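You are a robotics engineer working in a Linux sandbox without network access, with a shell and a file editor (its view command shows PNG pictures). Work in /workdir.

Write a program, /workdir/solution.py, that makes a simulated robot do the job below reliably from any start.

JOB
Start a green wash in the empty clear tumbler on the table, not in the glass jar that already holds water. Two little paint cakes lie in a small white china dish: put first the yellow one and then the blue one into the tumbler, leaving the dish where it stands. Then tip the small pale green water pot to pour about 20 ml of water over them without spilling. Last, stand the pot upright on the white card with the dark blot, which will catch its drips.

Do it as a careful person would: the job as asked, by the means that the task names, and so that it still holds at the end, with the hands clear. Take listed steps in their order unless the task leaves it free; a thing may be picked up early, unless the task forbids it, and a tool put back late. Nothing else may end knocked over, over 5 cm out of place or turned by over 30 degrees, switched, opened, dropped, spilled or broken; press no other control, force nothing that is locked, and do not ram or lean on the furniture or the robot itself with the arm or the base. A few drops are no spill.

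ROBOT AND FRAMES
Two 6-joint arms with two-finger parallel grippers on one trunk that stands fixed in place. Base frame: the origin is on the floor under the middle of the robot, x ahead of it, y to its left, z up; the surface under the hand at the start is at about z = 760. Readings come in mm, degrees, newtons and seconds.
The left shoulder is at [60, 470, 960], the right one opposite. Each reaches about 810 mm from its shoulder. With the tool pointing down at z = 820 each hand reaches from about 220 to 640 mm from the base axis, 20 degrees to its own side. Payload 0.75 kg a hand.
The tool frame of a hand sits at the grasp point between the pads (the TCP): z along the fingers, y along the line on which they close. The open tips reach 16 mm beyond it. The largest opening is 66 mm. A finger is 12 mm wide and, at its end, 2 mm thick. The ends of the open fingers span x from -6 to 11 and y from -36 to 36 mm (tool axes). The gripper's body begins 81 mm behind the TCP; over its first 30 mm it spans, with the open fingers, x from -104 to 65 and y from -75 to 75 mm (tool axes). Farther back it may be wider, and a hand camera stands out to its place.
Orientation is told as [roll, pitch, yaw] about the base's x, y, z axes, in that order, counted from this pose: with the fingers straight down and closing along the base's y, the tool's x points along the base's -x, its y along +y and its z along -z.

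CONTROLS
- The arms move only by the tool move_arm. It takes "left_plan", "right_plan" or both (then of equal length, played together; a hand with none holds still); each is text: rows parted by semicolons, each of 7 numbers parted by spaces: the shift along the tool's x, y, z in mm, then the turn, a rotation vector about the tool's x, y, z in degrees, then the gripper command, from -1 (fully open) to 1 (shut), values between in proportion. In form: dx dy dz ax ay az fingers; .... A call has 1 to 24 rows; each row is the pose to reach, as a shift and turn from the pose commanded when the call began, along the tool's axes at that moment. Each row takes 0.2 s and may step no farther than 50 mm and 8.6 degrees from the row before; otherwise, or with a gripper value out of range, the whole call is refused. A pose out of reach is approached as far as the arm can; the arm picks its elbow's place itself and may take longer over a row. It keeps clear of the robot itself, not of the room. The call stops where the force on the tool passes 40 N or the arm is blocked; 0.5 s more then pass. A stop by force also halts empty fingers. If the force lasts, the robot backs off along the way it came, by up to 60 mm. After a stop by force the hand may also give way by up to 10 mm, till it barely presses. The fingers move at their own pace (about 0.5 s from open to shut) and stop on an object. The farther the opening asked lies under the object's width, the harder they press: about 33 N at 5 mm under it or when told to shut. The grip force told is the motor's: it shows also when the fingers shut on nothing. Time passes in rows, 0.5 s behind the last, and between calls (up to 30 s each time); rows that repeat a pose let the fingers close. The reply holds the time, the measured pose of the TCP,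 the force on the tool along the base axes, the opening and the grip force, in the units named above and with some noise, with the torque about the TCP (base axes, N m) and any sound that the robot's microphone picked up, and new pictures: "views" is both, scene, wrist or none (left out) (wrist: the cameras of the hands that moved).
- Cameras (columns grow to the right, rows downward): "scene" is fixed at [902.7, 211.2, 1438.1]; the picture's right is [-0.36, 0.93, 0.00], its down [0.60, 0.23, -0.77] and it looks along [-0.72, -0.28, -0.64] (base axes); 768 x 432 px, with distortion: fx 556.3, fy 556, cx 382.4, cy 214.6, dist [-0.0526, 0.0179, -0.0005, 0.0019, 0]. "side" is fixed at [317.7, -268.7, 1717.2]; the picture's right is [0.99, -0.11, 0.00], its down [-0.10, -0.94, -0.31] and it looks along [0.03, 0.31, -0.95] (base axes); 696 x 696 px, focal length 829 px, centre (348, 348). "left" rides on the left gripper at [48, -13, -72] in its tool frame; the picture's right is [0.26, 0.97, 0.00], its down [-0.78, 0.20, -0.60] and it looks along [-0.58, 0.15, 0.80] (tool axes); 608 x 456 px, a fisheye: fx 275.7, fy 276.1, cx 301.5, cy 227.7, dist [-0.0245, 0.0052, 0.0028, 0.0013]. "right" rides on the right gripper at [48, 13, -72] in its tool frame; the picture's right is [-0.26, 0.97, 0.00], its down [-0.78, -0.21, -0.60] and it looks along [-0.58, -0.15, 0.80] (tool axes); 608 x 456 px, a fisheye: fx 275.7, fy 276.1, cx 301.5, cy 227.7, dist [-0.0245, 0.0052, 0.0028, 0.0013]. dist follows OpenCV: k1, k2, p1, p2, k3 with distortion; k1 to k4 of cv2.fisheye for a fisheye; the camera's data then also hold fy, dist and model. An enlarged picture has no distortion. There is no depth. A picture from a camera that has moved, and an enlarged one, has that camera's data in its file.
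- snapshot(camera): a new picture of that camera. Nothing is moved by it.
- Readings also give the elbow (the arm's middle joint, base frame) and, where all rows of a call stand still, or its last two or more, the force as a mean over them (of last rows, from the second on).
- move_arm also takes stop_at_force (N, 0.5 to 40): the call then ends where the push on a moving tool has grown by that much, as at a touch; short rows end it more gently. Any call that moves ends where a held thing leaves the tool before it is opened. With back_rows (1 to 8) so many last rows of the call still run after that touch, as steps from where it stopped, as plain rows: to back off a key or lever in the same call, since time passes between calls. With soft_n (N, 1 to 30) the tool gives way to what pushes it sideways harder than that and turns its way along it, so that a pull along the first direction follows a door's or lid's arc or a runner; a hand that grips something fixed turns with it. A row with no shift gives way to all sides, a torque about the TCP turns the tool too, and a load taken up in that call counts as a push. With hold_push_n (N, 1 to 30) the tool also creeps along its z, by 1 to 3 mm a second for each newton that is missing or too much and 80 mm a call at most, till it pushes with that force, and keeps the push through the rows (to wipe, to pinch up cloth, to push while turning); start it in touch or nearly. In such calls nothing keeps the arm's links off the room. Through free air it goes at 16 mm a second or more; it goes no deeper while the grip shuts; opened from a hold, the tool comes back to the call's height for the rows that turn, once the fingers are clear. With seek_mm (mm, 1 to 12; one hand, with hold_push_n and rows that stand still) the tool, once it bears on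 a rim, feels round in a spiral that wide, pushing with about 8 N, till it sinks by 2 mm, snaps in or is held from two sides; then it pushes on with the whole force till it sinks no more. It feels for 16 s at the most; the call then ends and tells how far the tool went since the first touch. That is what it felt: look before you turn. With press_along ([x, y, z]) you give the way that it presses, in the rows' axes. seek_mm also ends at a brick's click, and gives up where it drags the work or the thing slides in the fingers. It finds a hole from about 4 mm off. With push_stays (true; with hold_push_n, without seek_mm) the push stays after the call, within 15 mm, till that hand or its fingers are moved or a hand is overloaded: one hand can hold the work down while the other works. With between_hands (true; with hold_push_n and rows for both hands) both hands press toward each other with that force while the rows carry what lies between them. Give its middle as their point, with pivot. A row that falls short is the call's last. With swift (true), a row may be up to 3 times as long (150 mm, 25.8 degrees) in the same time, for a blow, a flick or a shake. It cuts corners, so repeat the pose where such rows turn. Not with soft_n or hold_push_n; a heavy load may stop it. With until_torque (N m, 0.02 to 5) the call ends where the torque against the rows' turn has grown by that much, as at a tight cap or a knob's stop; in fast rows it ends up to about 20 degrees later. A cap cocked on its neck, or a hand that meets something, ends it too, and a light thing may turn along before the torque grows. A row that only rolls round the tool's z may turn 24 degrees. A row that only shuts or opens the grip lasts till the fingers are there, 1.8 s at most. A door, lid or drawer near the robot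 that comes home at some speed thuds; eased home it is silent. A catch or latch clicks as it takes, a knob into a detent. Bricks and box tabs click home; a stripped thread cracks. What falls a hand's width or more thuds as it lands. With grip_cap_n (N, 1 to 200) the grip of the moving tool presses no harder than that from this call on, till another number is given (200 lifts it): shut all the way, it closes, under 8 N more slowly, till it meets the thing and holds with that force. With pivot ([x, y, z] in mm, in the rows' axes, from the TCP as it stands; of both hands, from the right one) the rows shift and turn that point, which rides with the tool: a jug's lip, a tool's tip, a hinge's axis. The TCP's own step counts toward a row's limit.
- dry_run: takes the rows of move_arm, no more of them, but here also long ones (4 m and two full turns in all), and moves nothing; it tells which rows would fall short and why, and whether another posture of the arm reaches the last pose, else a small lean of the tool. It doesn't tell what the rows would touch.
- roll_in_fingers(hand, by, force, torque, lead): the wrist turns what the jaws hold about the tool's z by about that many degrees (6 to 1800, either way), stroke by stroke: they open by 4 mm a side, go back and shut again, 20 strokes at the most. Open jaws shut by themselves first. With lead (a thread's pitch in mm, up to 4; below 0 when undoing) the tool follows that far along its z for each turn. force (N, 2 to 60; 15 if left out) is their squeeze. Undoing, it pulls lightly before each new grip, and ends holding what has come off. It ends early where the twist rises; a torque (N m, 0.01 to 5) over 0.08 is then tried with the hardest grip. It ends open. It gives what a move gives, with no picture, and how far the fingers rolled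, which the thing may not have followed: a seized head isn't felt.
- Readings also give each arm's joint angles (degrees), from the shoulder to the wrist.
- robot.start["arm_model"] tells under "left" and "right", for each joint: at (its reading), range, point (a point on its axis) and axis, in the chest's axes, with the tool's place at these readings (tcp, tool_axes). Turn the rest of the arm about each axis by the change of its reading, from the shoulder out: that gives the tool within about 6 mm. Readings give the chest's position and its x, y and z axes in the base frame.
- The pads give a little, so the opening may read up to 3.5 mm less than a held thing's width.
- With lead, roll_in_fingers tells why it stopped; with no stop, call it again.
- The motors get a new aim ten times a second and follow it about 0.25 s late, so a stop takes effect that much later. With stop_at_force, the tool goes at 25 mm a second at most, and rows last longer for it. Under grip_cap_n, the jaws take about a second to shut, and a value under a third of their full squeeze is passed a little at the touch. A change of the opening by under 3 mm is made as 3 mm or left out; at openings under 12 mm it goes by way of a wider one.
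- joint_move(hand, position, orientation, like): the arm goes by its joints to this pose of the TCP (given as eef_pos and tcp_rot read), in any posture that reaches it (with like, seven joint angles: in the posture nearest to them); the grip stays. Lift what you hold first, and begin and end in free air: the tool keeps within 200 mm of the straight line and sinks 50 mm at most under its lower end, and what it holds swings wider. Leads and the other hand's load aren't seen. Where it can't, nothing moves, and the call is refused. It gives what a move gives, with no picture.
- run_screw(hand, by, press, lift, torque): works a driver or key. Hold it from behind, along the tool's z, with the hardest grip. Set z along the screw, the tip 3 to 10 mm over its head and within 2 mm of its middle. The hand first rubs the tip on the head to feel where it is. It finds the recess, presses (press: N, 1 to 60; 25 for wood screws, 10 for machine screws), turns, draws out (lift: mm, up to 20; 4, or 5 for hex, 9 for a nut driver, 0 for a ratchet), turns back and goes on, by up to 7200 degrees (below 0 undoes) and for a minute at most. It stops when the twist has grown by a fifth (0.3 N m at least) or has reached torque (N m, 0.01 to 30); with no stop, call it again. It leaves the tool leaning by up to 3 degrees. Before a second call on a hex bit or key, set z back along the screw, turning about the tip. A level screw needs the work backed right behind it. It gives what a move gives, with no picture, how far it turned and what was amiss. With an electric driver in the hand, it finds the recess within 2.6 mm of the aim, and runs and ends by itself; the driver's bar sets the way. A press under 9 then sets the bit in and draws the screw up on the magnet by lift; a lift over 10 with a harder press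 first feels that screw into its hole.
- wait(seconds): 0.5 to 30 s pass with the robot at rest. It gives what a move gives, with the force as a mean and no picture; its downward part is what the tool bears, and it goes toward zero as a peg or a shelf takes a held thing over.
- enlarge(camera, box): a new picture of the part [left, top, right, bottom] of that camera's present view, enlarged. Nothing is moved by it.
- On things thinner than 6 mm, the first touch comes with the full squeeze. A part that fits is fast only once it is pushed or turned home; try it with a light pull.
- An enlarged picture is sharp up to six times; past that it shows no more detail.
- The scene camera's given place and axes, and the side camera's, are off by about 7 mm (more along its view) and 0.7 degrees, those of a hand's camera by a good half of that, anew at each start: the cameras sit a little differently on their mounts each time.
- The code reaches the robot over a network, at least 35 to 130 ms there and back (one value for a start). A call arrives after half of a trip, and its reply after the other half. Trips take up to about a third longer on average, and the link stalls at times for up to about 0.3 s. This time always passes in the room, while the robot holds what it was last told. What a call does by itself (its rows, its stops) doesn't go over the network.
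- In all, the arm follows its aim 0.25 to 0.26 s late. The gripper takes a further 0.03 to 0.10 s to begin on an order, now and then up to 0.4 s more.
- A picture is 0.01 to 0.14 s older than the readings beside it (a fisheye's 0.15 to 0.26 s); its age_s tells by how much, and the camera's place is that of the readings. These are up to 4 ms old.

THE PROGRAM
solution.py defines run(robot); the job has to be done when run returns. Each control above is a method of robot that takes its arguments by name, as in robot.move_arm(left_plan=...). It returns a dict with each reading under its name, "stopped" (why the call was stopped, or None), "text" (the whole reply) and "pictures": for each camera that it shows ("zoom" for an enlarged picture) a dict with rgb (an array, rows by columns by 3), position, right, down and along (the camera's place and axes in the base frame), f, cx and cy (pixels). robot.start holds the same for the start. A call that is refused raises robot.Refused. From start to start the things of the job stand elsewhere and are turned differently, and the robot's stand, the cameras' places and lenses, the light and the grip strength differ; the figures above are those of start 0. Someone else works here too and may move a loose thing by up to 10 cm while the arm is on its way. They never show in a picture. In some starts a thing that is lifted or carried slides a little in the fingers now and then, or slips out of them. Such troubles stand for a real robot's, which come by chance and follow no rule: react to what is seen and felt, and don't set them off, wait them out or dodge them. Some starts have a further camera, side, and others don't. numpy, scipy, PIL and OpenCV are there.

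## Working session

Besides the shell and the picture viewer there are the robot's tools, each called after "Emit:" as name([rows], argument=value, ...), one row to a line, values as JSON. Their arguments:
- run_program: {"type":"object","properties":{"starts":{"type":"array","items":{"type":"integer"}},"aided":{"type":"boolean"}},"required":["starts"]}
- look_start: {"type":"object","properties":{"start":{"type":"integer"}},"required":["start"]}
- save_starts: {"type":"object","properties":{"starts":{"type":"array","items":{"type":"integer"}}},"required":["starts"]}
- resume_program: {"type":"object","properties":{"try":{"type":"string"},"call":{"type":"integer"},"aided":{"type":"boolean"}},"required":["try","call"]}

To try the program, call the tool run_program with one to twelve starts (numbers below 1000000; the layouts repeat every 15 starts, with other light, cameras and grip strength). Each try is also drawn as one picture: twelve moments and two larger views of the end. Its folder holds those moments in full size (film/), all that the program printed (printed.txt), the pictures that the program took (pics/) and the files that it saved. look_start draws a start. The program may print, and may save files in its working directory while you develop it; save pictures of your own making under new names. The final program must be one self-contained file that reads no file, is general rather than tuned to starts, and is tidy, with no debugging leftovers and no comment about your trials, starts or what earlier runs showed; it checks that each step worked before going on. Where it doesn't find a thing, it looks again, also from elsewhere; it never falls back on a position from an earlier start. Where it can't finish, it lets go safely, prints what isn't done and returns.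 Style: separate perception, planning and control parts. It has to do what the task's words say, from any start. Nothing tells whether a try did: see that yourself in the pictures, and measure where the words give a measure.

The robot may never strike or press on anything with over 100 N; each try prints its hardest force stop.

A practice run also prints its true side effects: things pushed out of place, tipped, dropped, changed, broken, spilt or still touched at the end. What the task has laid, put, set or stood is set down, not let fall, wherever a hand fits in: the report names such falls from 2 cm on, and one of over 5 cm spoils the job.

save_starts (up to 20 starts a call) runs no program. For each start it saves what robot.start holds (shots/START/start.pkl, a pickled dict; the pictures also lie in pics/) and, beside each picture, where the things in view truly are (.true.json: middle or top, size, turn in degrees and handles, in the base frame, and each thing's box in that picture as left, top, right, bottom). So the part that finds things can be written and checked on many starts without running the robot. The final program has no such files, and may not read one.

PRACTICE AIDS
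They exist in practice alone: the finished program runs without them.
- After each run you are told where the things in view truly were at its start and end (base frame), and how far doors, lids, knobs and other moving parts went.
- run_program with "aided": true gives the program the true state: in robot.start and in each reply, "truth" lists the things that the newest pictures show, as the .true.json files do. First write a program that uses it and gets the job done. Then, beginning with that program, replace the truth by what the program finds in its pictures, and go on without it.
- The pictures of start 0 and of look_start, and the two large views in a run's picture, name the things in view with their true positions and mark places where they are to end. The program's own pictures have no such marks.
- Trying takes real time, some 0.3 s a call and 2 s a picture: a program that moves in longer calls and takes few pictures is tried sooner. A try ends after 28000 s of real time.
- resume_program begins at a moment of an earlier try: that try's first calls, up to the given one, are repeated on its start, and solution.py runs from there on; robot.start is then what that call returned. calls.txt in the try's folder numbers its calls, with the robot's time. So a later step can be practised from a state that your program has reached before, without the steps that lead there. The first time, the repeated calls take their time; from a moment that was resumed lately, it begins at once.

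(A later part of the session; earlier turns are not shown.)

```bash
cd /workdir; cat src/g_room.py src/h_arm.py src/i_clear.py
```

```text
# ======================================================================================
# Perception: keeping track of the table
# ======================================================================================

WORK_AREA = Sheet([200, -380], [680, 480])
FINDERS = {"dish": (dish_score, 0.6), "tumbler": (tumbler_score, 0.22),
           "pot": (pot_score, 0.4), "card": (card_score, 0.5)}
FARTHEST_SHIFT = 130.0


class Room:
    """What is known of the table: its map, the fixed cameras' true poses and the places of the things."""

    def __init__(self, robot, by_hand):
        self.robot = robot
        fixed = {name: self.snapshot(name) for name in ("scene", "side") if name in robot.start["pictures"]}
        self.table, self.first_views = map_table(list(fixed.values()), by_hand)
        self.cameras = {name: view.pose for name, view in fixed.items() if view in self.first_views}
        self.places = {}
        self.scaled = False

    def snapshot(self, name):
        view = View(self.robot.snapshot(camera=name)["pictures"][name])
        view.balance()
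        return view

    def fixed_views(self):
        views = [self.snapshot(name) for name in self.cameras]
        for view, camera in zip(views, self.cameras.values()):
            view.pose = camera
        return views

    def find(self, views, names):
        """Looks for things wherever they are. Returns the names of those that the views don't show."""
        missing = []
        for name in names:
            score, least = FINDERS[name]
            values, shares = score_maps(views, score, WORK_AREA)
            weights = ramp(shares, 0.5, 0.9)
            mean = np.sum(values * weights, axis=0) / (weights.sum(0) + 0.3)
            if mean.max() > least:
                self.places[name] = WORK_AREA.peak(mean)
            else:
                missing.append(name)
        return missing

    def sight(self, name, views):
        """Where near its known place the views show a thing (or None), and whether it may be at that place still."""
        score, least = FINDERS[name]
        sheet = Sheet(self.places[name] - 180, self.places[name] + 180)
        away = sheet.away(self.places[name])
        values, shares = score_maps(views, score, sheet)
        best = np.max(values * ramp(shares, 0.5, 0.9), axis=0) * (away < FARTHEST_SHIFT)
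        if best.max() < least:
            return None, True
        return sheet.peak(best), np.max((values * (shares > 0.25))[:, away < 7]) > 0.6 * best.max()

    def refresh(self, views):
        """Follows things that no view shows in their old places and some view shows nearby."""
        for name in self.places:
            xy, unmoved = self.sight(name, views)
            if not unmoved:
                self.places[name] = xy

    def rescale(self, view, radius):
        """Sets the map's scale by the dish, which the view shows with this radius."""
        height = view.eye[2] - TABLE_Z
        factor = height / (radius / DISH_RADIUS * (height - DISH_HEIGHT) + DISH_HEIGHT)
        if abs(factor - 1) < 0.025:
            middle = self.places["dish"]
            self.table.rescale(middle, factor)
            self.places = {name: middle + factor * (xy - middle) for name, xy in self.places.items()}
            self.cameras = {name: shifted(camera, (factor - 1) * (camera[:3, 3] - on_table(middle)))
                            for name, camera in self.cameras.items()}
        self.scaled = True


def cake_spots(views, colour, near):
    """Places within reach of a fall from near a point that may be a cake, nearest first."""
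    sheet = Sheet(near - 280, near + 280)
    best = best_scores(views, lambda view, sheet: cake_score(colour, view, sheet), sheet)
    spots = []
    while best.max() > 0.3:
        spots.append(sheet.peak(best))
        best[sheet.away(spots[-1]) < 25] = 0
    return sorted(spots, key=lambda xy: np.linalg.norm(xy - near))


def bare_spots(views, near):
    """Places round a point where the views show the bare table, nearest first."""
    sheet = Sheet(near - 180, near + 180)
    bare = best_scores(views, bare_score, sheet) > 0.93
    spots = sheet.xy[::10, ::10][(bare & (sheet.xy[..., 0] > WORK_AREA.low[0] + 120))[::10, ::10]]
    return sorted(spots, key=lambda xy: np.linalg.norm(xy - near))


# ======================================================================================
# Planning: the arm and the hand
# ======================================================================================

UPPER_ARM, ELBOW_SET, FOREARM, HAND_LENGTH = 305.85, 11.23, 300.0, 199.7
JOINT_LOW = np.array([-170.0, -95.0, 27.0, -165.0, 10.0, -170.0])
JOINT_HIGH = np.array([170.0, 66.0, 160.0, 165.0, 118.0, 170.0])


def about_y(angle):
    c, s = np.cos(np.radians(angle)), np.sin(np.radians(angle))
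    return np.array([[c, 0, s], [0, 1, 0], [-s, 0, c]])


def about_z(angle):
    c, s = np.cos(np.radians(angle)), np.sin(np.radians(angle))
    return np.array([[c, -s, 0], [s, c, 0], [0, 0, 1]])


class Linkage:
    """Kinematics of one arm. Joints: waist, shoulder, elbow, forearm roll, wrist pitch, wrist roll."""

    def __init__(self, start, side):
        model = start["arm_model"][side]
        self.shoulder = np.add(start["chest position"], model["point"][1])
        mirror = np.sign(model["axis"][0][2])
        self.signs = np.array([mirror, 1, 1, mirror, 1, mirror])
        self.lean, self.roll = np.eye(3), 0.0

    def corrected(self, read, true):
        """A copy that gives the true tool pose near the place where one read and one true pose were taken."""
        other = copy.copy(self)
        other.shoulder = self.shoulder + true[:3, 3] - read[:3, 3]
        other.roll = turn_of(read[:3, :3].T @ true[:3, :3])[2]
        other.lean = true[:3, :3] @ about_z(-other.roll) @ read[:3, :3].T
        return other

    def from_reading(self, angles):
        return np.delete(angles, 2) * self.signs

    def wrist(self, q):
        reach = (about_y(q[1] + ELBOW_SET) @ UP) * UPPER_ARM + (about_y(q[1] + q[2]) @ UP) * FOREARM
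        return self.shoulder + about_z(q[0]) @ reach

    def tool(self, q):
        axes = about_z(q[0]) @ about_y(q[1] + q[2]) @ about_z(q[3]) @ about_y(q[4]) @ about_z(q[5])
        return pose(self.wrist(q) + HAND_LENGTH * axes[:, 2], self.lean @ axes @ about_z(self.roll))

    def joints(self, tool, margin=0.0):
        """The joint angles (elbow up, wrist bent forward) that give a tool pose, or None."""
        axes = self.lean.T @ tool[:3, :3] @ about_z(-self.roll)
        reach = tool[:3, 3] - HAND_LENGTH * axes[:, 2] - self.shoulder
        cosine = (reach @ reach - UPPER_ARM ** 2 - FOREARM ** 2) / (2 * UPPER_ARM * FOREARM)
        if abs(cosine) >= 1:
            return None
        bend = np.arccos(cosine)
        upper = (np.arctan2(np.hypot(reach[0], reach[1]), reach[2])
                 - np.arctan2(FOREARM * np.sin(bend), UPPER_ARM + FOREARM * cosine))
        arm = np.array([azimuth_of(reach), np.degrees(upper) - ELBOW_SET, np.degrees(bend) + ELBOW_SET])
        m = (about_z(arm[0]) @ about_y(arm[1] + arm[2])).T @ axes
        wrist = np.degrees([np.arctan2(m[1, 2], m[0, 2]), np.arccos(np.clip(m[2, 2], -1, 1)),
                            np.arctan2(m[2, 1], -m[2, 0])])
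        q = np.concatenate([arm, wrist])
        return q if np.all(q > JOINT_LOW + margin) and np.all(q < JOINT_HIGH - margin) else None

    def trace(self, tools, margin=0.0):
        """Postures along closely spaced tool poses, or None where the arm cannot follow them smoothly."""
        path = []
        for tool in tools:
            q = self.joints(tool, margin)
            if q is None or path and np.abs(q - path[-1]).max() > 35:
                return None
            path.append(q)

    def radial(self, point):
        """Azimuth of a point as seen from the shoulder."""
        return azimuth_of(np.asarray(point)[:2] - self.shoulder[:2])

    def distance(self, point):
        return np.linalg.norm(np.asarray(point)[:2] - self.shoulder[:2])


def discomfort(path):
    """Grows as joints come near the ends of their range, the straight wrist among them."""
    margin = np.minimum(path - JOINT_LOW, JOINT_HIGH - path).reshape(-1, 6).min(0)
    return np.exp(-margin / 8).sum()


def straight(*tools, step=8.0):
    """Closely spaced poses along straight lines through the given ones."""
    out = [tools[0]]
    for a, b in zip(tools, tools[1:]):
        count = int(np.max(np.divide(pose_gap(a, b), (step, step / 2.5)))) + 1
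        out += [blend(a, b, k / count) for k in range(1, count + 1)]
    return out


def tool_at(tips, axes):
    """The tool pose with these axes that has its fingertips at a point."""
    return pose(tips - axes @ TIP_MIDDLE, axes)


def box_points(low, high, step):
    """Points on the faces of a box."""
    axes = [np.linspace(a, b, int(np.ceil((b - a) / step)) + 1) for a, b in zip(low, high)]
    points = np.stack(np.meshgrid(*axes), -1).reshape(-1, 3)
    return points[np.any((points == low) | (points == high), axis=1)]


BODY = np.vstack([box_points(low, high, 12) for low, high in (
    ((-30, -75, -115), (30, 75, -81)),
    ((-104, -30, -150), (-30, 30, -81)),
    ((30, -35, -110), (65, 35, -62)),
    ((-45, -45, -200), (45, 45, -115)))])


def finger_points(gap, back):
    """Points on the outside of both fingers, at the given distances from their ends."""
    corners = finger_corners(gap, back)
    following = np.roll(corners, 1, axis=1)
    points = np.vstack([corners + part * (following - corners) for part in (0, 0.25, 0.5, 0.75)]).reshape(-1, 3)
    return np.vstack([points, points * [1, -1, 1]])


def hand_points(gap):
    return np.vstack([finger_points(gap, np.arange(0, 97, 6)), BODY])

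# ======================================================================================
# Planning: room to move
# ======================================================================================

PLATFORM_FRONT, PLATFORM_TOP = 190.0, 850.0
TRAVEL_Z = TABLE_Z + 120.0
TUMBLER_INSIDE = np.array([[32.3, 11.0], [37.2, 92.0]])
TUMBLER_OUTSIDE = np.array([[34.5, 0.0], [39.7, 92.0]])
FOOTPRINTS = {"dish": 37.0, "tumbler": 65.0, "pot": 35.0, "card": 78.0}
DISH_OUTLINE = np.array([[20, 0], [34, 15], [37, 24.6], [35.2, 24.6], [32, 16], [18, 4]])


class Solid:
    """Signed distance from an upright round thing, given by its outline of (radius, height) pairs."""

    STEP, BELOW = 0.25, 10.0

    def __init__(self, outline):
        closed = np.vstack([[0, outline[0, 1]], outline, [0, outline[-1, 1]]])
        mask = cv2.fillPoly(np.zeros((900, 600), np.uint8), [self._cells(closed).astype(np.int32)], 1)
        inside, outside = (cv2.distanceTransform(m, cv2.DIST_L2, cv2.DIST_MASK_PRECISE) for m in (mask, 1 - mask))
        self.field = (outside - inside) * self.STEP

    def _cells(self, pairs):
        return np.clip(np.round((pairs + [0, self.BELOW]) / self.STEP), 0, [599, 899]).astype(int)

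    def distance(self, xy, points):
        local = points - on_table(xy)
        cells = self._cells(np.stack([np.hypot(local[..., 0], local[..., 1]), local[..., 2]], -1))
        return self.field[cells[..., 1], cells[..., 0]]


SOLIDS = {"dish": Solid(DISH_OUTLINE), "tumbler": Solid(TUMBLER_OUTSIDE), "pot": Solid(POT_OUTSIDE)}


def without(places, name):
    return {other: xy for other, xy in places.items() if other != name}


def clearance(points, places):
    """Distance of each point from the table, the robot's platform and the things at their places."""
    platform = np.hypot(np.maximum(points[..., 0] - PLATFORM_FRONT, 0), np.maximum(points[..., 2] - PLATFORM_TOP, 0))
    things = [SOLIDS[name].distance(xy, points) for name, xy in places.items() if name in SOLIDS]
    return np.min([points[..., 2] - TABLE_Z, platform, *things], axis=0)


def least_clearance(tools, points, places):
    return min(clearance(apply(tool, points), places).min() for tool in tools)


def cake_distance(cake, points):
    beyond = np.abs(apply(inverse(cake), points)) - CAKE_HALF
    return np.linalg.norm(np.maximum(beyond, 0), axis=-1) + np.minimum(beyond.max(-1), 0)


def raised(tool, points, height=TRAVEL_Z):
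    """The pose lifted, if need be, till all the points that ride on it are at the height."""
    return shifted(tool, UP * max(0.0, height - apply(tool, points)[:, 2].min()))


def overhead(model, tips, spin=0.0):
    """The posture with the fingertips at a point and the tool as steep as the arm's reach allows."""
    for slant in range(0, 51, 5):
        q = model.joints(tool_at(tips, slanted(model.radial(tips), slant, spin)), margin=6)
        if q is not None:
            return q
    raise Trouble("a place to look from is out of reach")


def route(model, start, goal, points):
    """Postures from start to goal, arched so that the points sink under neither end's nor the travel height."""
    part = np.linspace(0, 1, 21)[:, None]
    for arch in range(0, 30, 2):
        path = start + part * (goal - start) - arch * np.sin(np.pi * part) * np.eye(6)[1]
        lowest = [apply(model.tool(q), points)[:, 2].min() for q in path]
        if min(lowest) > min(lowest[0], lowest[-1], TRAVEL_Z) - 4:
            return path
    raise Trouble("no way was found that stays above the things on the table")


def plan_set_down(model, tool, held, load, spots, places):
    """Tool poses that carry a held thing, as low as may be, to rest level on the first spot with room for it."""
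    points = np.vstack([hand_points(np.ptp(load[:, 1]) + 24), load])
    level = swing_to(tool[:3, :3] @ held[:3, 2], UP) @ tool[:3, :3]
    for xy in spots:
        axes = about_z(model.radial(xy) - model.radial(tool[:3, 3])) @ level
        at = load @ axes.T
        size = np.linalg.norm(at[:, :2] - at[:, :2].mean(0), axis=1).max()
        if any(np.linalg.norm(xy - place) < FOOTPRINTS[name] + size + 22 for name, place in places.items()):
            continue
        rest = pose(on_table(xy) - [*at[:, :2].mean(0), at[:, 2].min()], axes)
        for height in (TABLE_Z + DISH_HEIGHT + 14, TRAVEL_Z):
            way = [raised(tool, points, height), raised(rest, points, height), rest]
            if (model.trace(straight(*way), margin=3) is not None
                    and least_clearance(straight(*way[:2], shifted(rest, UP * 14)), points, places) > 10):
                return way
    raise Trouble("there is no free place within reach")
```

```bash
cd /workdir; cat src/j_plan.py src/k_ctrl.py
```

```text
# ======================================================================================
# Planning: taking a cake and letting it into the tumbler
# ======================================================================================

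SIDE_PLAY = 4.0
RELEASE_PLAY = 2.5
WALL_MARGIN = 2.5
HOVER = 22.0


def grip_risks(cake, other, places, axes, width):
    """Places for the fingertips round a cake, for given tool axes, and the risk of a miss at each."""
    down = unit(axes[:, 1] * axes[2, 1] - UP)
    along = np.cross(axes[:, 1], down)
    half_length, half_height = (np.abs(way @ cake[:3, :3]) @ CAKE_HALF for way in (along, down))
    offset, aside, bite = (grid.ravel() for grid in np.meshgrid(
        np.arange(-11, 11.1, 1.0), np.arange(-1.5, 1.6, 0.75), np.arange(3, 7.1, 0.75)))
    tips = (cake[:3, 3] + offset[:, None] * along + aside[:, None] * axes[:, 1]
            + (bite - half_height)[:, None] * down)
    shape = np.vstack([finger_corners(gap, np.arange(0, 25, 4)).reshape(-1, 3) for gap in (width, width + 2 * SIDE_PLAY)])
    points = tips[:, None] + (np.vstack([shape, shape * [1, -1, 1]]) - TIP_MIDDLE) @ axes.T
    margins = [clearance(points, places).min(1) + 2.0, bite - 2.5, half_length - np.abs(offset),
               SIDE_PLAY - np.abs(aside)]
    if other is not None:
        margins.append(cake_distance(other, points).min(1))
    return tips, np.exp(-np.array(margins)).sum(0) + 0.002 * np.abs(offset)


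def plan_cake_grip(model, cake, other, places):
    """The tool pose in which to shut the fingers on a cake, and the cake's width between them."""
    options = []
    for axis in np.flatnonzero(np.abs(cake[2, :3]) < 0.65):
        width = 2 * CAKE_HALF[axis]
        for sign, roll, slant in itertools.product((1, -1), (0.0, 0.5), range(-30, 31, 6)):
            closing = unit(sign * cake[:3, axis] * [1, 1, 1 - roll])
            forward = turn(closing * slant) @ unit(closing * closing[2] - UP)
            axes = np.c_[np.cross(closing, forward), closing, forward]
            grip = tool_at(cake[:3, 3], axes)
            path = model.trace(straight(grip, grip @ pose(-UP * HOVER), shifted(grip, UP * 110), step=30), margin=3)
            if path is not None:
                tips, risks = grip_risks(cake, other, places, axes, width)
                cost = risks.min() + 0.2 * discomfort(path) + 0.002 * abs(slant) + 0.1 * roll + 0.15 * (width > 20)
                options.append((cost, tool_at(tips[risks.argmin()], axes), width))
    for cost, grip, width in sorted(options, key=lambda option: option[0]):
        hand = hand_points(width + 2 * SIDE_PLAY)
        way = [grip, grip @ pose(-UP * HOVER)]
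        if cost < 6 and least_clearance(way, hand[hand[:, 2] < -15], places) > 6:
            return grip, width
    raise Trouble("the fingers find no room to take the cake")


def lies_on(upper, lower):
    """Whether one cake rests on the other."""
    surface = apply(upper, box_points(-CAKE_HALF, CAKE_HALF, 2))
    return upper[2, 3] > lower[2, 3] + 3 and cake_distance(lower, surface).min() < 3


def cake_in_hand(tool, cake):
    """A gripped cake on the tool, squared up by the pads: its pose, with z as it was upward, and its corners."""
    held = inverse(tool) @ cake
    across = held[:3, np.abs(held[1, :3]).argmax()]
    held = pose(held[:3, 3] * [1, 0, 1], swing_to(across, [0, np.sign(across[1]), 0]) @ held[:3, :3])
    upward = np.abs(cake[2, :3]).argmax()
    return pose(held[:3, 3], swing_to(UP, held[:3, upward] * np.sign(cake[2, upward]))), apply(held, CAKE_CORNERS)


def deepest_entry(xy, axes, points):
    """The pose with these axes that brings the points, which ride on the tool, deepest into the tumbler."""
    rim = TUMBLER_INSIDE[-1, 1]
    offsets = (np.indices((25, 25)).reshape(2, -1).T - 12) * 1.25
    entries = np.c_[offsets, np.full(len(offsets), rim)]
    shape = (points - TIP_MIDDLE) @ axes.T
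    depth = np.full(len(entries), -20.0)
    for step in 48 * 0.5 ** np.arange(8):
        at = (entries + (depth + step)[:, None] * axes[:, 2])[:, None] + shape
        wall = radius_at(TUMBLER_INSIDE, at[..., 2]) - np.hypot(at[..., 0], at[..., 1])
        depth += step * (np.maximum(at[..., 2] - rim, wall).min(1) > WALL_MARGIN)
    best = depth.argmax()
    return tool_at(on_table(xy) + entries[best] + depth[best] * axes[:, 2], axes)


def backed_out(tool, points, height):
    """The pose drawn back along the fingers till all the points that ride on it are at the height."""
    return tool @ pose(UP * (height - apply(tool, points)[:, 2].min()) / tool[2, 2])


def plan_release(model, like, held, width, places):
    """The lowest pose in the tumbler in which the fingers can still open. Held: the cake's corners on the tool."""
    xy, gap = places["tumbler"], width + 2 * RELEASE_PLAY
    fingers = finger_corners(gap, np.arange(0, 70, 2.5))[:, 2:].reshape(-1, 3)
    points = np.vstack([fingers, fingers * [1, -1, 1], held])
    options = []
    for spin in (0, 90, -90, 150, -150):
        for slant in range(0, 52, 3):
            axes = slanted(model.radial(xy), slant, spin)
            if model.joints(tool_at(on_table(xy, TUMBLER_HEIGHT) + 20 * axes[:, 2], axes), margin=2) is None:
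                continue
            tool = deepest_entry(xy, axes, points)
            path = model.trace(straight(tool, backed_out(tool, points, TRAVEL_Z), step=20), margin=3)
            if path is not None and least_clearance([tool], BODY, places) > 5:
                fall = apply(tool, held)[:, 2].mean() - TABLE_Z - TUMBLER_INSIDE[0, 1]
                options.append((fall + 2 * discomfort(path) + abs(spin) / 60 + abs(path[0, 5] - like[5]) / 200, tool))
                break
    if not options:
        raise Trouble("the tumbler is out of reach")
    return min(options, key=lambda option: option[0])[1]


# ======================================================================================
# Planning: taking, tipping and standing the pot
# ======================================================================================

POT_WIDTH = 2 * POT_OUTSIDE[:, 0].max()
POT_GRIPS = ((41.0, 27.0), (46.0, 31.0), (35.0, 25.0))
MOST_TILT = 78.0
LIP_SETBACK = 5.0


def tilt_of(thing):
    return angle_between(thing[:3, 2], UP)


def pot_in_hand(slant, height):
    """The pot's pose on a tool that takes its belly aslant, with the hand camera above its mouth."""
    return inverse(pose([-3.0, 0.0, height], slanted(0, slant, 180)))


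def laden_points(held):
    return np.vstack([hand_points(POT_WIDTH), apply(held, POT_POINTS)])


def upright_axes(held, azimuth, tilt=0.0, side=1, lean=0.0):
    """Tool axes, facing the azimuth, at which the held pot is tilted by so much.

    The tilt comes mostly from a roll of the wrist to one side; a share of it, the lean, flattens the tool.
    """
    own = angle_between(held[:3, 2], -UP)
    slant = own + lean * tilt
    s, t = np.radians([own, slant])
    roll = np.arccos(np.clip((np.cos(np.radians(tilt)) - np.cos(s) * np.cos(t)) / (np.sin(s) * np.sin(t)), -1, 1))
    return slanted(azimuth, slant, 180 - azimuth_of(held[:3, 2]) + side * np.degrees(roll))


def standing_tool(held, foot, azimuth):
    """The tool pose at which the held pot stands upright with its foot at a point."""
    axes = upright_axes(held, azimuth)
    return pose(foot - axes @ held[:3, 3], axes)


def standing_options(model, held, foot, places):
    """(cost, azimuth, posture at travel height) for the ways in which a hand can be at a standing pot."""
    hand, options = hand_points(FULL_GAP), []
    for azimuth in model.radial(foot) + np.arange(-120, 121, 8):
        tool = standing_tool(held, foot, azimuth)
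        path = model.trace(straight(tool, raised(tool, laden_points(held)), step=25), margin=3)
        if path is not None:
            room = least_clearance([tool], hand, without(places, "pot"))
            if room > 7:
                options.append((discomfort(path) + np.exp((7 - room) / 6), azimuth, path[-1]))
    return sorted(options, key=lambda option: option[0])


def lip_of(pot):
    """The lowest point of a tilted pot's lip, and the level way that the water runs off it."""
    low = unit(-pot[2, :3] * [1, 1, 0])
    return apply(pot, POT_OUTSIDE[-1, 0] * low + POT_MOUTH[1] * UP), unit(pot[:3, 2] * [1, 1, 0])


def pouring_tools(held, xy, style, tilts):
    """Tool poses for these tilts, with the lip over the tumbler and all as low as its rim allows."""
    azimuth, side, lean = style
    points, tools = laden_points(held), []
    for tilt in tilts:
        lip, way = lip_of(pose(np.zeros(3), upright_axes(held, azimuth, max(tilt, 1.0), side, lean)) @ held)
        tool = pose(on_table(xy) - lip - LIP_SETBACK * way, upright_axes(held, azimuth, tilt, side, lean))
        at = apply(tool, points) - on_table(xy)
        beside = np.maximum(np.hypot(at[:, 0], at[:, 1]) - TUMBLER_OUTSIDE[-1, 0] - 8, 0)
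        above = 9 + max(0.0, 20 - tilt / 2)
        tools.append(shifted(tool, UP * np.max(TUMBLER_OUTSIDE[-1, 1] + above - 1.5 * beside - at[:, 2])))
    return tools


def stream_clearance(tool, held):
    """How far the hand stays from the falling water."""
    lip, way = lip_of(tool @ held)
    at = apply(tool, hand_points(POT_WIDTH)) - lip
    at = at[at[:, 2] < 3] * [1, 1, 0]
    return np.linalg.norm(at - np.clip(at @ way, 0, 10)[:, None] * way, axis=1).min(initial=50.0)


def pouring_options(model, held, places):
    """(cost, style, posture with the pot upright) for the ways in which an arm can pour."""
    xy, tilts, options = places["tumbler"], np.linspace(0, MOST_TILT, 12), []
    for side, lean in itertools.product((1, -1), (0.0, 0.08, 0.16, 0.24)):
        facing_x = pouring_tools(held, xy, (0.0, side, lean), tilts)
        if min(stream_clearance(tool, held) for tool in facing_x[7:]) < 10:
            continue
        fall = np.mean([lip_of(tool @ held)[0][2] for tool in facing_x[7:]]) - TABLE_Z - TUMBLER_HEIGHT
        for azimuth in model.radial(xy) + np.arange(-96, 97, 8):
            about_tumbler = pose(on_table(xy), about_z(azimuth)) @ pose(-on_table(xy))
            tools = [about_tumbler @ tool for tool in facing_x]
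            path = model.trace(tools, margin=3)
            if path is not None and least_clearance(tools[::2], BODY, without(places, "pot")) > 8:
                options.append((discomfort(path) + fall / 30, (azimuth, side, lean), path[0]))
    return sorted(options, key=lambda option: option[0])


def next_option(model, held, start, options):
    """The best of the options that the arm can swing to with the pot kept nearly upright, or None."""
    best = None
    for cost, choice, goal in options:
        if best is not None and cost > best[0]:
            break
        tilt = max(tilt_of(model.tool(q) @ held) for q in np.linspace(start, goal, 9)[1:-1])
        if tilt < 20 and (best is None or cost + tilt / 30 < best[0]):
            best = (cost + tilt / 30, choice, goal)
    return best


def plan_pot_grip(model, places, to_pour):
    """(cost, pot on the tool, azimuth) of the best grip from which the rest can be done, or None."""
    plans = []
    for rank, grip in enumerate(POT_GRIPS):
        held = pot_in_hand(*grip)
        stages = [pouring_options(model, held, places)] if to_pour else []
        stages.append(standing_options(model, held, on_table(places["card"], CARD_THICKNESS), places))
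        for cost, azimuth, q in standing_options(model, held, on_table(places["pot"]), places):
            for options in stages:
                step = next_option(model, held, q, options)
                if step is None:
                    break
                cost, q = cost + step[0], step[2]
            else:
                plans.append((cost + 0.3 * rank, held, azimuth))
    return min(plans, key=lambda plan: plan[0], default=None)


# ======================================================================================
# Control
# ======================================================================================

ROW_MM, ROW_DEGREES, ROW_SECONDS, MOST_ROWS = 49.0, 8.4, 0.2, 24
LEARNT_MISS = np.array([4, 4, 4, 0.8, 0.8, 0.8])
PARKING = np.array([260.0, 480.0, 1045.0])


class Servo:
    """Brings one soft-jointed arm to joint angles, as its motors read them.

    A joint stands still till its command leads it by some angle. The commands allow for this
    friction, for the sag under the arm's weight, and for a bias that is learnt from every move.
    """

    def __init__(self, robot, side):
        self.robot, self.side = robot, side
        self.linkage = Linkage(robot.start, side)
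        self.reading = robot.start
        self.gap = FULL_GAP
        self.bias = np.zeros(6)
        self.command = self.command_for(self.joints)

    def read(self, name):
        return self.reading[f"{self.side}_{name}"]

    @property
    def read_pose(self):
        axes = Rotation.from_euler("xyz", self.read("tcp_rot"), degrees=True).as_matrix() @ TOOL_DOWN
        return pose(self.read("eef_pos"), axes)

    @property
    def joints(self):
        rough = self.linkage.from_reading(self.read("joint angles"))
        fine = self.linkage.joints(self.read_pose, margin=-15)
        return fine if fine is not None and np.abs(fine - rough).max() < 1 else rough

    def command_for(self, q, way=0):
        """The commanded pose under which joints that move in these directions (-1, 0 or 1) come to q."""
        stretch = (self.linkage.distance(self.linkage.wrist(q)) - 450) / 100
        friction = np.array([0.12, 1.1 + 0.14 * stretch, 0.45, 0.07, 0.16, 0.07])
        sag = np.array([0, -1.19 - 0.3 * stretch, -0.22, 0, -0.12, 0])
        return nudged(self.linkage.tool(q + sag + friction * way), self.bias)

    def send(self, commands, **options):
        """Plays commanded poses, a row or more for each. Returns whether they ran to their end."""
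        tools = [self.command]
        for tool in commands:
            last = tools[-1]
            count = int(np.max(np.divide(pose_gap(last, tool), (ROW_MM, ROW_DEGREES)))) + 1
            tools += [blend(last, tool, k / count) for k in range(1, count + 1)]
        for first in range(1, len(tools), MOST_ROWS):
            steps = [inverse(tools[first - 1]) @ tool for tool in tools[first:first + MOST_ROWS]]
            rows = [[*step[:3, 3], *turn_of(step[:3, :3]), 1 - 2 * self.gap / FULL_GAP] for step in steps]
            plan = ";".join(" ".join(f"{n:.3f}" for n in row) for row in rows)
            self.reading = self.robot.move_arm(**{f"{self.side}_plan": plan}, **options)
            if self.reading["stopped"]:
                self.command = self.command_for(self.joints)
                return False
        self.command = tools[-1]
        return True

    def play(self, path, **options):
        """Plays joint angles, one set a row, and learns from where the arm comes to rest."""
        commands, anchor, way = [], self.joints, np.zeros(6)
        for q in path:
            moved = np.abs(q - anchor) > 0.06
            way, anchor = np.where(moved, np.sign(q - anchor), way), np.where(moved, q, anchor)
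            commands.append(self.command_for(q, way))
        if not self.send(commands + commands[-1:], **options):
            return False
        wanted, reached = self.linkage.tool(path[-1]), self.read_pose
        miss = np.r_[wanted[:3, 3] - reached[:3, 3], turn_of(wanted[:3, :3] @ reached[:3, :3].T)]
        self.bias += 0.5 * np.clip(miss, -LEARNT_MISS, LEARNT_MISS)
        return True

    def follow(self, path, pace=200.0, turn_pace=35.0, **options):
        """Moves through joint waypoints, starting and ending softly. Paces are the highest speeds a second."""
        path = np.vstack([self.joints, path])
        path = np.vstack([np.linspace(a, b, int(np.abs(b - a).max() / 2) + 1, endpoint=False)
                          for a, b in zip(path, path[1:])] + [path[-1]])
        tools = [self.linkage.tool(q) for q in path]
        gaps = np.array([pose_gap(a, b) for a, b in zip(tools, tools[1:])])
        seconds = np.maximum(np.max(gaps / [pace, turn_pace], axis=1), np.abs(np.diff(path, axis=0)).max(1) / 50)
        clock = np.r_[0, np.cumsum(seconds + 1e-6)]
        rows = max(2, int(np.ceil(1.5 * clock[-1] / ROW_SECONDS)))
        calls = -(-rows // (MOST_ROWS - 2))
        part = np.linspace(0, 1, -(-rows // calls) + 1)[1:]
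        for call in range(calls):
            times = (call + part * part * (3 - 2 * part)) * clock[-1] / calls
            if not self.play(np.array([np.interp(times, clock, q) for q in path.T]).T, **options):
                return False
        return True

    def relax(self, rows=1, **options):
        """Takes the strain off the joints, so that they don't creep on."""
        return self.send([self.command_for(self.joints)] * rows, **options)


class Arm(Servo):
    """An arm that knows where its tool truly is, by locating its hand camera on the table map."""

    def __init__(self, robot, side):
        super().__init__(robot, side)
        self.view = View(robot.start["pictures"][side])
        self.view.balance()
        self.mount = self.told_mount = inverse(self.read_pose) @ self.view.told
        self.model = self.linkage
        self.outward = np.array([1, np.sign(self.linkage.shoulder[1]), 1])
        self.table = None
        self.located = False
        self.parked = False
        self.held, self.load = None, np.zeros((0, 3))

    @property
    def pose(self):
        return self.model.tool(self.joints)

    @property
    def points(self):
        """Points on the hand and on what it holds, in the tool frame."""
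        return np.vstack([hand_points(self.read("finger_gap")), self.load])

    @property
    def holding(self):
        return self.gap == 0 and self.read("finger_gap") > 3

    def calibrate(self, views):
        """Finds how the camera sits on the hand, from its views with open fingers."""
        self.mount = calibrate_mount(views, self.told_mount)
        for view in views:
            view.pose = view.told @ inverse(self.told_mount) @ self.mount
            view.hidden = hand_shadow(view, view.pose @ inverse(self.mount), FULL_GAP)

    def believe(self, view):
        """Corrects the arm's model by a view whose true pose is known."""
        self.model = self.linkage.corrected(view.told @ inverse(self.told_mount), view.pose @ inverse(self.mount))

    def look(self):
        """A view from the hand at rest, located on the table map where that can be done."""
        self.relax(rows=2, views="wrist")
        view = View(self.reading["pictures"][self.side])
        view.pose, view.gain = self.pose @ self.mount, self.view.gain
        view.hidden = hand_shadow(view, self.pose, self.read("finger_gap"))
        if len(self.load):
            view.hidden |= shadow(view, self.pose, [self.load])
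        view.balance()
        self.view = view
        self.located = self.table is not None and (self.table.locate(view) or self.table.locate(view, search=70))
        if self.located:
            self.believe(view)
        return view

    def enlarge(self, point, radius):
        """An enlarged view of what lies round a point of the last view."""
        half = max(radius / self.view.mm_per_pixel(point), 40)
        middle = np.clip(self.view.project(point), 10, self.view.size - 10)
        box = np.r_[np.maximum(middle - half, 0), np.minimum(middle + half, self.view.size)]
        zoom = View(self.robot.enlarge(camera=self.side, box=[int(n) for n in box])["pictures"]["zoom"])
        zoom.pose, zoom.gain = self.view.pose @ inverse(self.view.told) @ zoom.told, self.view.gain
        zoom.hidden = hand_shadow(zoom, self.view.pose @ inverse(self.mount), self.read("finger_gap"))
        return zoom

    def move(self, path, pace, turn_pace):
        if path is None:
            raise Trouble(f"a pose is out of the {self.side} arm's reach")
        self.parked = False
        if not self.follow(path, pace, turn_pace):
            raise Trouble(f"the {self.side} arm was stopped: {self.reading['stopped']}")

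    def travel(self, q):
        """Swings to a posture, high above the things on the table."""
        path = None if q is None else route(self.model, self.joints, q, self.points)
        self.move(path, *((150, 35) if self.holding else (230, 40)))

    def glide(self, *tools, pace=100.0, turn_pace=30.0):
        """Moves the tool along straight lines through the poses."""
        self.move(self.model.trace(straight(self.pose, *tools), margin=-4), pace, turn_pace)

    def settle(self, tool, tolerance, tries=3):
        """Corrects the tool's pose till the fingertips are within the tolerance, or the tries are used up."""
        for _ in range(tries):
            if np.linalg.norm(apply(tool, TIP_MIDDLE) - apply(self.pose, TIP_MIDDLE)) < tolerance:
                return
            self.glide(tool, pace=50)

    def rise(self, back=0.0):
        """Draws the hand back along its fingers by so much, and then up to the travel height."""
        if apply(self.pose, self.points)[:, 2].min() > TRAVEL_Z - 10:
            return
        drawn = self.pose @ pose(-UP * back)
        path = self.model.trace(straight(self.pose, drawn, raised(drawn, self.points)), margin=-4)
        if path is None:
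            path = [self.joints]
            while apply(self.model.tool(path[-1]), self.points)[:, 2].min() < TRAVEL_Z:
                path.append(path[-1] - np.eye(6)[1])
        self.move(path, 100, 30)

    def park(self):
        """Takes the hand aside, out of the other's way and of the cameras' sight of the things."""
        if not self.parked:
            self.rise()
            self.travel(overhead(self.model, PARKING * self.outward))
            self.parked = True

    def shut(self, force):
        """Shuts the fingers and returns the gap that is left."""
        self.gap = 0.0
        self.relax(rows=6, grip_cap_n=force)
        return self.read("finger_gap")

    def lower(self, rest):
        """Lowers what the hand holds gently, to a little under the pose in which it rests."""
        self.glide(shifted(rest, UP * 6), pace=60)
        self.settle(shifted(rest, UP * 6), 1.5)
        self.glide(shifted(rest, -UP * 2), pace=15)

    def open(self, gap=FULL_GAP):
        self.gap, self.held, self.load = gap, None, self.load[:0]
        self.relax(rows=4)
```

```bash
cd /workdir; cat src/m_bench.py src/n_cakes.py
```

```text
# ======================================================================================
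# The job: looking, and what all steps share
# ======================================================================================

ATTEMPTS = 8
LOOKOUTS = np.array([[330.0, 285.0, 1045.0], [400.0, 155.0, 945.0]])
FURTHER_LOOKOUTS = np.array([[300.0, 30.0, 980.0], [470.0, 60.0, 1000.0], [470.0, 300.0, 1020.0]])


class Bench:
    """The two arms, of which one works at a time, and what they know of the table."""

    def __init__(self, robot):
        self.robot = robot
        self.arms = [Arm(robot, side) for side in ("left", "right")]
        self.room = None
        self.in_hand = None
        self.last_known = {}

    @property
    def places(self):
        return self.room.places

    def use(self, arm):
        if arm is not self.arm:
            self.arm.park()
        self.arm = arm
        return arm

    def use_nearest(self, *points):
        return self.use(min(self.arms, key=lambda arm: max(arm.linkage.distance(point) for point in points)))

    def attempt(self, step):
        """Runs a step, and again from what is then seen for as long as it runs into trouble."""
        unseen = []
        for left in reversed(range(ATTEMPTS)):
            try:
                if left < ATTEMPTS - 1:
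                    self.recover()
                if len(unseen) > 1:
                    names, unseen = set(unseen), []
                    self.search(names)
                return step()
            except Trouble as trouble:
                if not left:
                    raise
                if isinstance(trouble, Unseen):
                    unseen.append(trouble.name)
                print(f"Trying again: {trouble}.")

    def recover(self):
        """Brings the working hand back to the travel height, open if it holds nothing."""
        arm = self.arm
        arm.relax(rows=2)
        if self.in_hand and not arm.holding:
            self.let_go(arm.read("finger_gap"))
        arm.rise(back=0 if self.in_hand else 20)
        if not self.in_hand:
            arm.open()

    def take(self, name, held, load):
        self.in_hand, self.arm.held, self.arm.load = name, held, load
        self.places.pop(name, None)

    def let_go(self, gap):
        """Opens the fingers, and notes where the thing has left them."""
        xy = (self.arm.pose @ self.arm.held)[:2, 3]
        (self.places if self.in_hand in FINDERS else self.last_known)[self.in_hand] = xy
        self.in_hand = None
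        self.arm.open(gap)

    def check_held(self):
        if not self.arm.holding:
            raise Trouble(f"the {self.in_hand} has slipped from the fingers")

    def set_down(self, views):
        """Sets what the hand holds on the nearest free place that the views show."""
        arm = self.arm
        *way, rest = plan_set_down(arm.model, arm.pose, arm.held, arm.load,
                                   bare_spots(views, arm.pose[:2, 3]), self.places)
        arm.glide(way[0], pace=40)
        self.check_held()
        arm.glide(way[1], pace=70)
        self.check()
        self.check_held()
        arm.lower(rest)
        self.let_go(min(arm.read("finger_gap") + 22, FULL_GAP))
        arm.rise()
        arm.open()

    def withdraw(self):
        """Ends with both hands empty and clear of the things."""
        self.recover()
        if self.in_hand:
            self.set_down(self.look(everywhere=True))
        self.arm.park()

    def survey(self):
        """Maps the table from all cameras and finds the dish, the tumbler, the pot and the card."""
        by_hand = []
        for arm in self.arms:
            self.arm, views = arm, [arm.view]
            for tips in LOOKOUTS:
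                arm.travel(overhead(arm.model, tips * arm.outward))
                views.insert(0, arm.look())
            arm.park()
            arm.calibrate(views)
            by_hand.append(views)
        self.room = Room(self.robot, by_hand)
        for arm, views in zip(self.arms, by_hand):
            arm.table = self.room.table
            arm.believe(views[0])
        missing = self.room.find(self.room.first_views, FINDERS)
        if missing:
            self.search(missing)

    def look_around(self):
        """Views of the whole table, from places of their own."""
        if self.in_hand:
            self.set_down(self.look(everywhere=True))
        views = []
        for arm in self.arms:
            self.use(arm)
            for tips in FURTHER_LOOKOUTS:
                arm.travel(overhead(arm.model, tips * arm.outward))
                views.append(arm.look())
        self.arm.park()
        return views + self.room.fixed_views()

    def search(self, names):
        missing = self.room.find(self.look_around(), names)
        if missing:
            raise Trouble(f"the {' and the '.join(missing)} could not be found")

    def look(self, everywhere=False):
        """Looks with the working hand, or with the fixed cameras too, and notes what has been moved."""
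        views = [self.arm.look()] + (self.room.fixed_views() if everywhere else [])
        self.room.refresh(views)
        return views

    def check(self, everywhere=False):
        """Looks, and calls for a new plan if a thing has been moved, from or to near the hand."""
        before = dict(self.places)
        views = self.look(everywhere)
        for name, xy in self.places.items():
            if np.any(xy != before[name]) and np.linalg.norm([xy, before[name]] - self.arm.pose[:2, 3], axis=1).min() < 220:
                raise Trouble(f"the {name} has been moved")
        return views

    def hover(self, xy, back):
        """Goes to the travel height, with the fingertips so far short of a place."""
        model = self.arm.model
        self.arm.travel(overhead(model, on_table(xy, TRAVEL_Z - TABLE_Z) - back * heading(model.radial(xy))))

    def measure(self, name, fit):
        """Fits a thing in the hand's last view, from its known place or else from where that view shows it.

        The fit takes a place and gives the thing's measured place and what else it has found, or None.
        """
        found = fit(self.places[name])
        if found is None:
            xy, _ = self.room.sight(name, [self.arm.view])
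            found = None if xy is None else fit(xy)
        if found is None:
            raise Unseen(name)
        self.places[name] = found[0]
        return found[1:]

    def measure_tumbler(self):
        def fit(near):
            xy, _, support = fit_rim(self.arm.view, dark_line, near, TUMBLER_RADIUS, TUMBLER_HEIGHT)
            return (xy,) if support > 0.45 else None

        self.measure("tumbler", fit)


# ======================================================================================
# The job: the cakes
# ======================================================================================

CAKE_GRIP = 15.0


class Cakes:
    """Puts the cakes into the tumbler."""

    def __init__(self, bench):
        self.bench = bench
        self.decoys = []

    def put_in(self, colour):
        """Takes a cake from wherever it lies and lets it into the tumbler. One that lies on it is set aside first."""
        bench, name = self.bench, f"{colour} cake"
        if bench.in_hand is None:
            spot = self.seek(colour)
            if spot is not None and np.linalg.norm(spot - bench.places["tumbler"]) < TUMBLER_OUTSIDE[-1, 0]:
                if self.in_tumbler(colour):
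                    return
            views = self.pick(colour, spot)
        else:
            views = bench.look(everywhere=True)
        if bench.in_hand != name:
            bench.set_down(views)
            self.pick(colour, self.seek(colour))
        if bench.in_hand != name:
            raise Trouble(f"the {name} is still covered")
        self.release()
        if not self.in_tumbler(colour):
            raise Trouble(f"the {name} is not seen in the tumbler")

    def seek(self, colour):
        """The likeliest place of a cake that has been in the fingers; None for one that lies in the dish."""
        bench = self.bench
        near = bench.last_known.get(f"{colour} cake")
        if near is None:
            return None
        for back in (45, 130, -40, None):
            if back is None:
                views = bench.look_around()
            else:
                bench.hover(near, back)
                views = bench.look(everywhere=True)
            for spot in cake_spots(views, colour, near):
                if all(np.linalg.norm(spot - decoy) > 20 for decoy in self.decoys):
                    return spot if np.linalg.norm(spot - bench.places["dish"]) > DISH_RADIUS else None
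        self.decoys = []
        raise Trouble(f"the {colour} cake is not found")

    def measure_dish(self):
        """Measures the dish in the hand's last view and returns an enlarged view of it."""
        bench = self.bench

        def fit(near):
            zoom = bench.arm.enlarge(on_table(near, 12), 52)
            xy, radius, support = fit_rim(zoom, white_edge, near, DISH_RADIUS, DISH_HEIGHT)
            return (xy, zoom, radius, support) if support > 0.45 else None

        zoom, radius, support = bench.measure("dish", fit)
        if not bench.room.scaled and support > 0.7:
            bench.room.rescale(zoom, radius)
            bench.look()
            return self.measure_dish()
        return zoom

    def close_view(self, spot):
        """An enlarged view of the dish, or of a spot on the table, from the hand's last view."""
        if not self.bench.arm.located:
            raise Trouble("the hand's place is not sure")
        return self.measure_dish() if spot is None else self.bench.arm.enlarge(on_table(spot, 5), 45)

    def measure(self, zooms, colour, spot):
        """The poses of a cake and of the other one, if that lies by it."""
        near = on_table(self.bench.places["dish"], 12) if spot is None else on_table(spot, 5)
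        cake = fit_cake(zooms, colour, near)
        if cake is None or cake[2, 3] < TABLE_Z + 1:
            self.bench.last_known.setdefault(f"{colour} cake", near[:2])
            if spot is not None:
                self.decoys.append(spot)
            raise Trouble(f"the {colour} cake is not made out")
        return cake, fit_cake(zooms, OTHER_COLOUR[colour], near)

    def pick(self, colour, spot):
        """Takes hold of a cake, or of the other if that lies on it. Returns views of the table round it."""
        bench = self.bench
        arm = bench.use_nearest(bench.places["dish"] if spot is None else spot, bench.places["tumbler"])
        zooms = []
        for back, look in ((55, bench.look), (-15, bench.check)):
            bench.hover(bench.places["dish"] if spot is None else spot, back)
            views = look(everywhere=bool(zooms))
            zooms.append(self.close_view(spot))
        cake, other = self.measure(zooms, colour, spot)
        if other is not None and lies_on(other, cake):
            colour, cake, other = OTHER_COLOUR[colour], other, cake
        grip, width = plan_cake_grip(arm.model, cake, other, bench.places)
        arm.gap = width + 24
        arm.travel(arm.model.joints(raised(grip, arm.points), margin=-4))
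        bench.check()
        arm.glide(grip @ pose(-UP * HOVER))
        bench.check()
        cake, other = self.measure(zooms + [self.close_view(spot)], colour, spot)
        self.grip(colour, cake, other, grip[:3, :3], width)
        return views

    def grip(self, colour, cake, other, axes, width):
        bench, arm = self.bench, self.bench.arm
        tips, risks = grip_risks(cake, other, bench.places, axes, width)
        grip = tool_at(tips[risks.argmin()], axes)
        arm.gap = width + 2 * SIDE_PLAY
        arm.glide(grip @ pose(-UP * 9), pace=50)
        arm.settle(grip @ pose(-UP * 9), 1.2)
        arm.glide(grip, pace=30)
        arm.settle(grip, 1.0, tries=1)
        if not width - 4.5 < arm.shut(CAKE_GRIP) < width + 2:
            arm.open(width + 2 * SIDE_PLAY)
            raise Trouble(f"the fingers missed the {colour} cake")
        bench.take(f"{colour} cake", *cake_in_hand(arm.pose, cake))
        arm.glide(shifted(arm.pose, UP * 15), pace=25)
        bench.check_held()

    def release(self):
        """Reaches into the tumbler as deep as the fingers go and opens them there."""
        bench, arm = self.bench, self.bench.arm
        width = np.ptp(arm.load[:, 1])
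        lowest = np.vstack([finger_points(width, [0, 20]), arm.load])
        arm.rise()
        bench.check_held()
        for height in (TRAVEL_Z, TABLE_Z + TUMBLER_HEIGHT + 9):
            planned = bench.places["tumbler"]
            inside = plan_release(arm.model, arm.joints, arm.load, width, bench.places)
            hover = backed_out(inside, lowest, height)
            if height == TRAVEL_Z:
                arm.travel(arm.model.joints(hover, margin=-4))
            else:
                arm.glide(hover, pace=60)
            bench.check_held()
            bench.check(everywhere=height == TRAVEL_Z)
            bench.measure_tumbler()
        shift = np.r_[bench.places["tumbler"] - planned, 0]
        inside = shifted(inside, shift)
        arm.glide(inside @ pose(-UP * 14), pace=50)
        arm.settle(inside @ pose(-UP * 14), 1.5)
        arm.glide(inside, pace=30)
        bench.let_go(width + 2 * RELEASE_PLAY)
        arm.glide(shifted(hover, shift), pace=60)
        arm.rise()
        arm.open()

    def in_tumbler(self, colour):
        bench = self.bench
        for back in (0, 60):
            bench.hover(bench.places["tumbler"], back)
            bench.look()
            bench.measure_tumbler()
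            floor = on_table(bench.places["tumbler"], TUMBLER_INSIDE[0, 1] + 6)
            if paint_within(bench.arm.enlarge(floor, 50), colour, floor, TUMBLER_INSIDE[0, 0] - 4) > 60:
                return True
        return False
```

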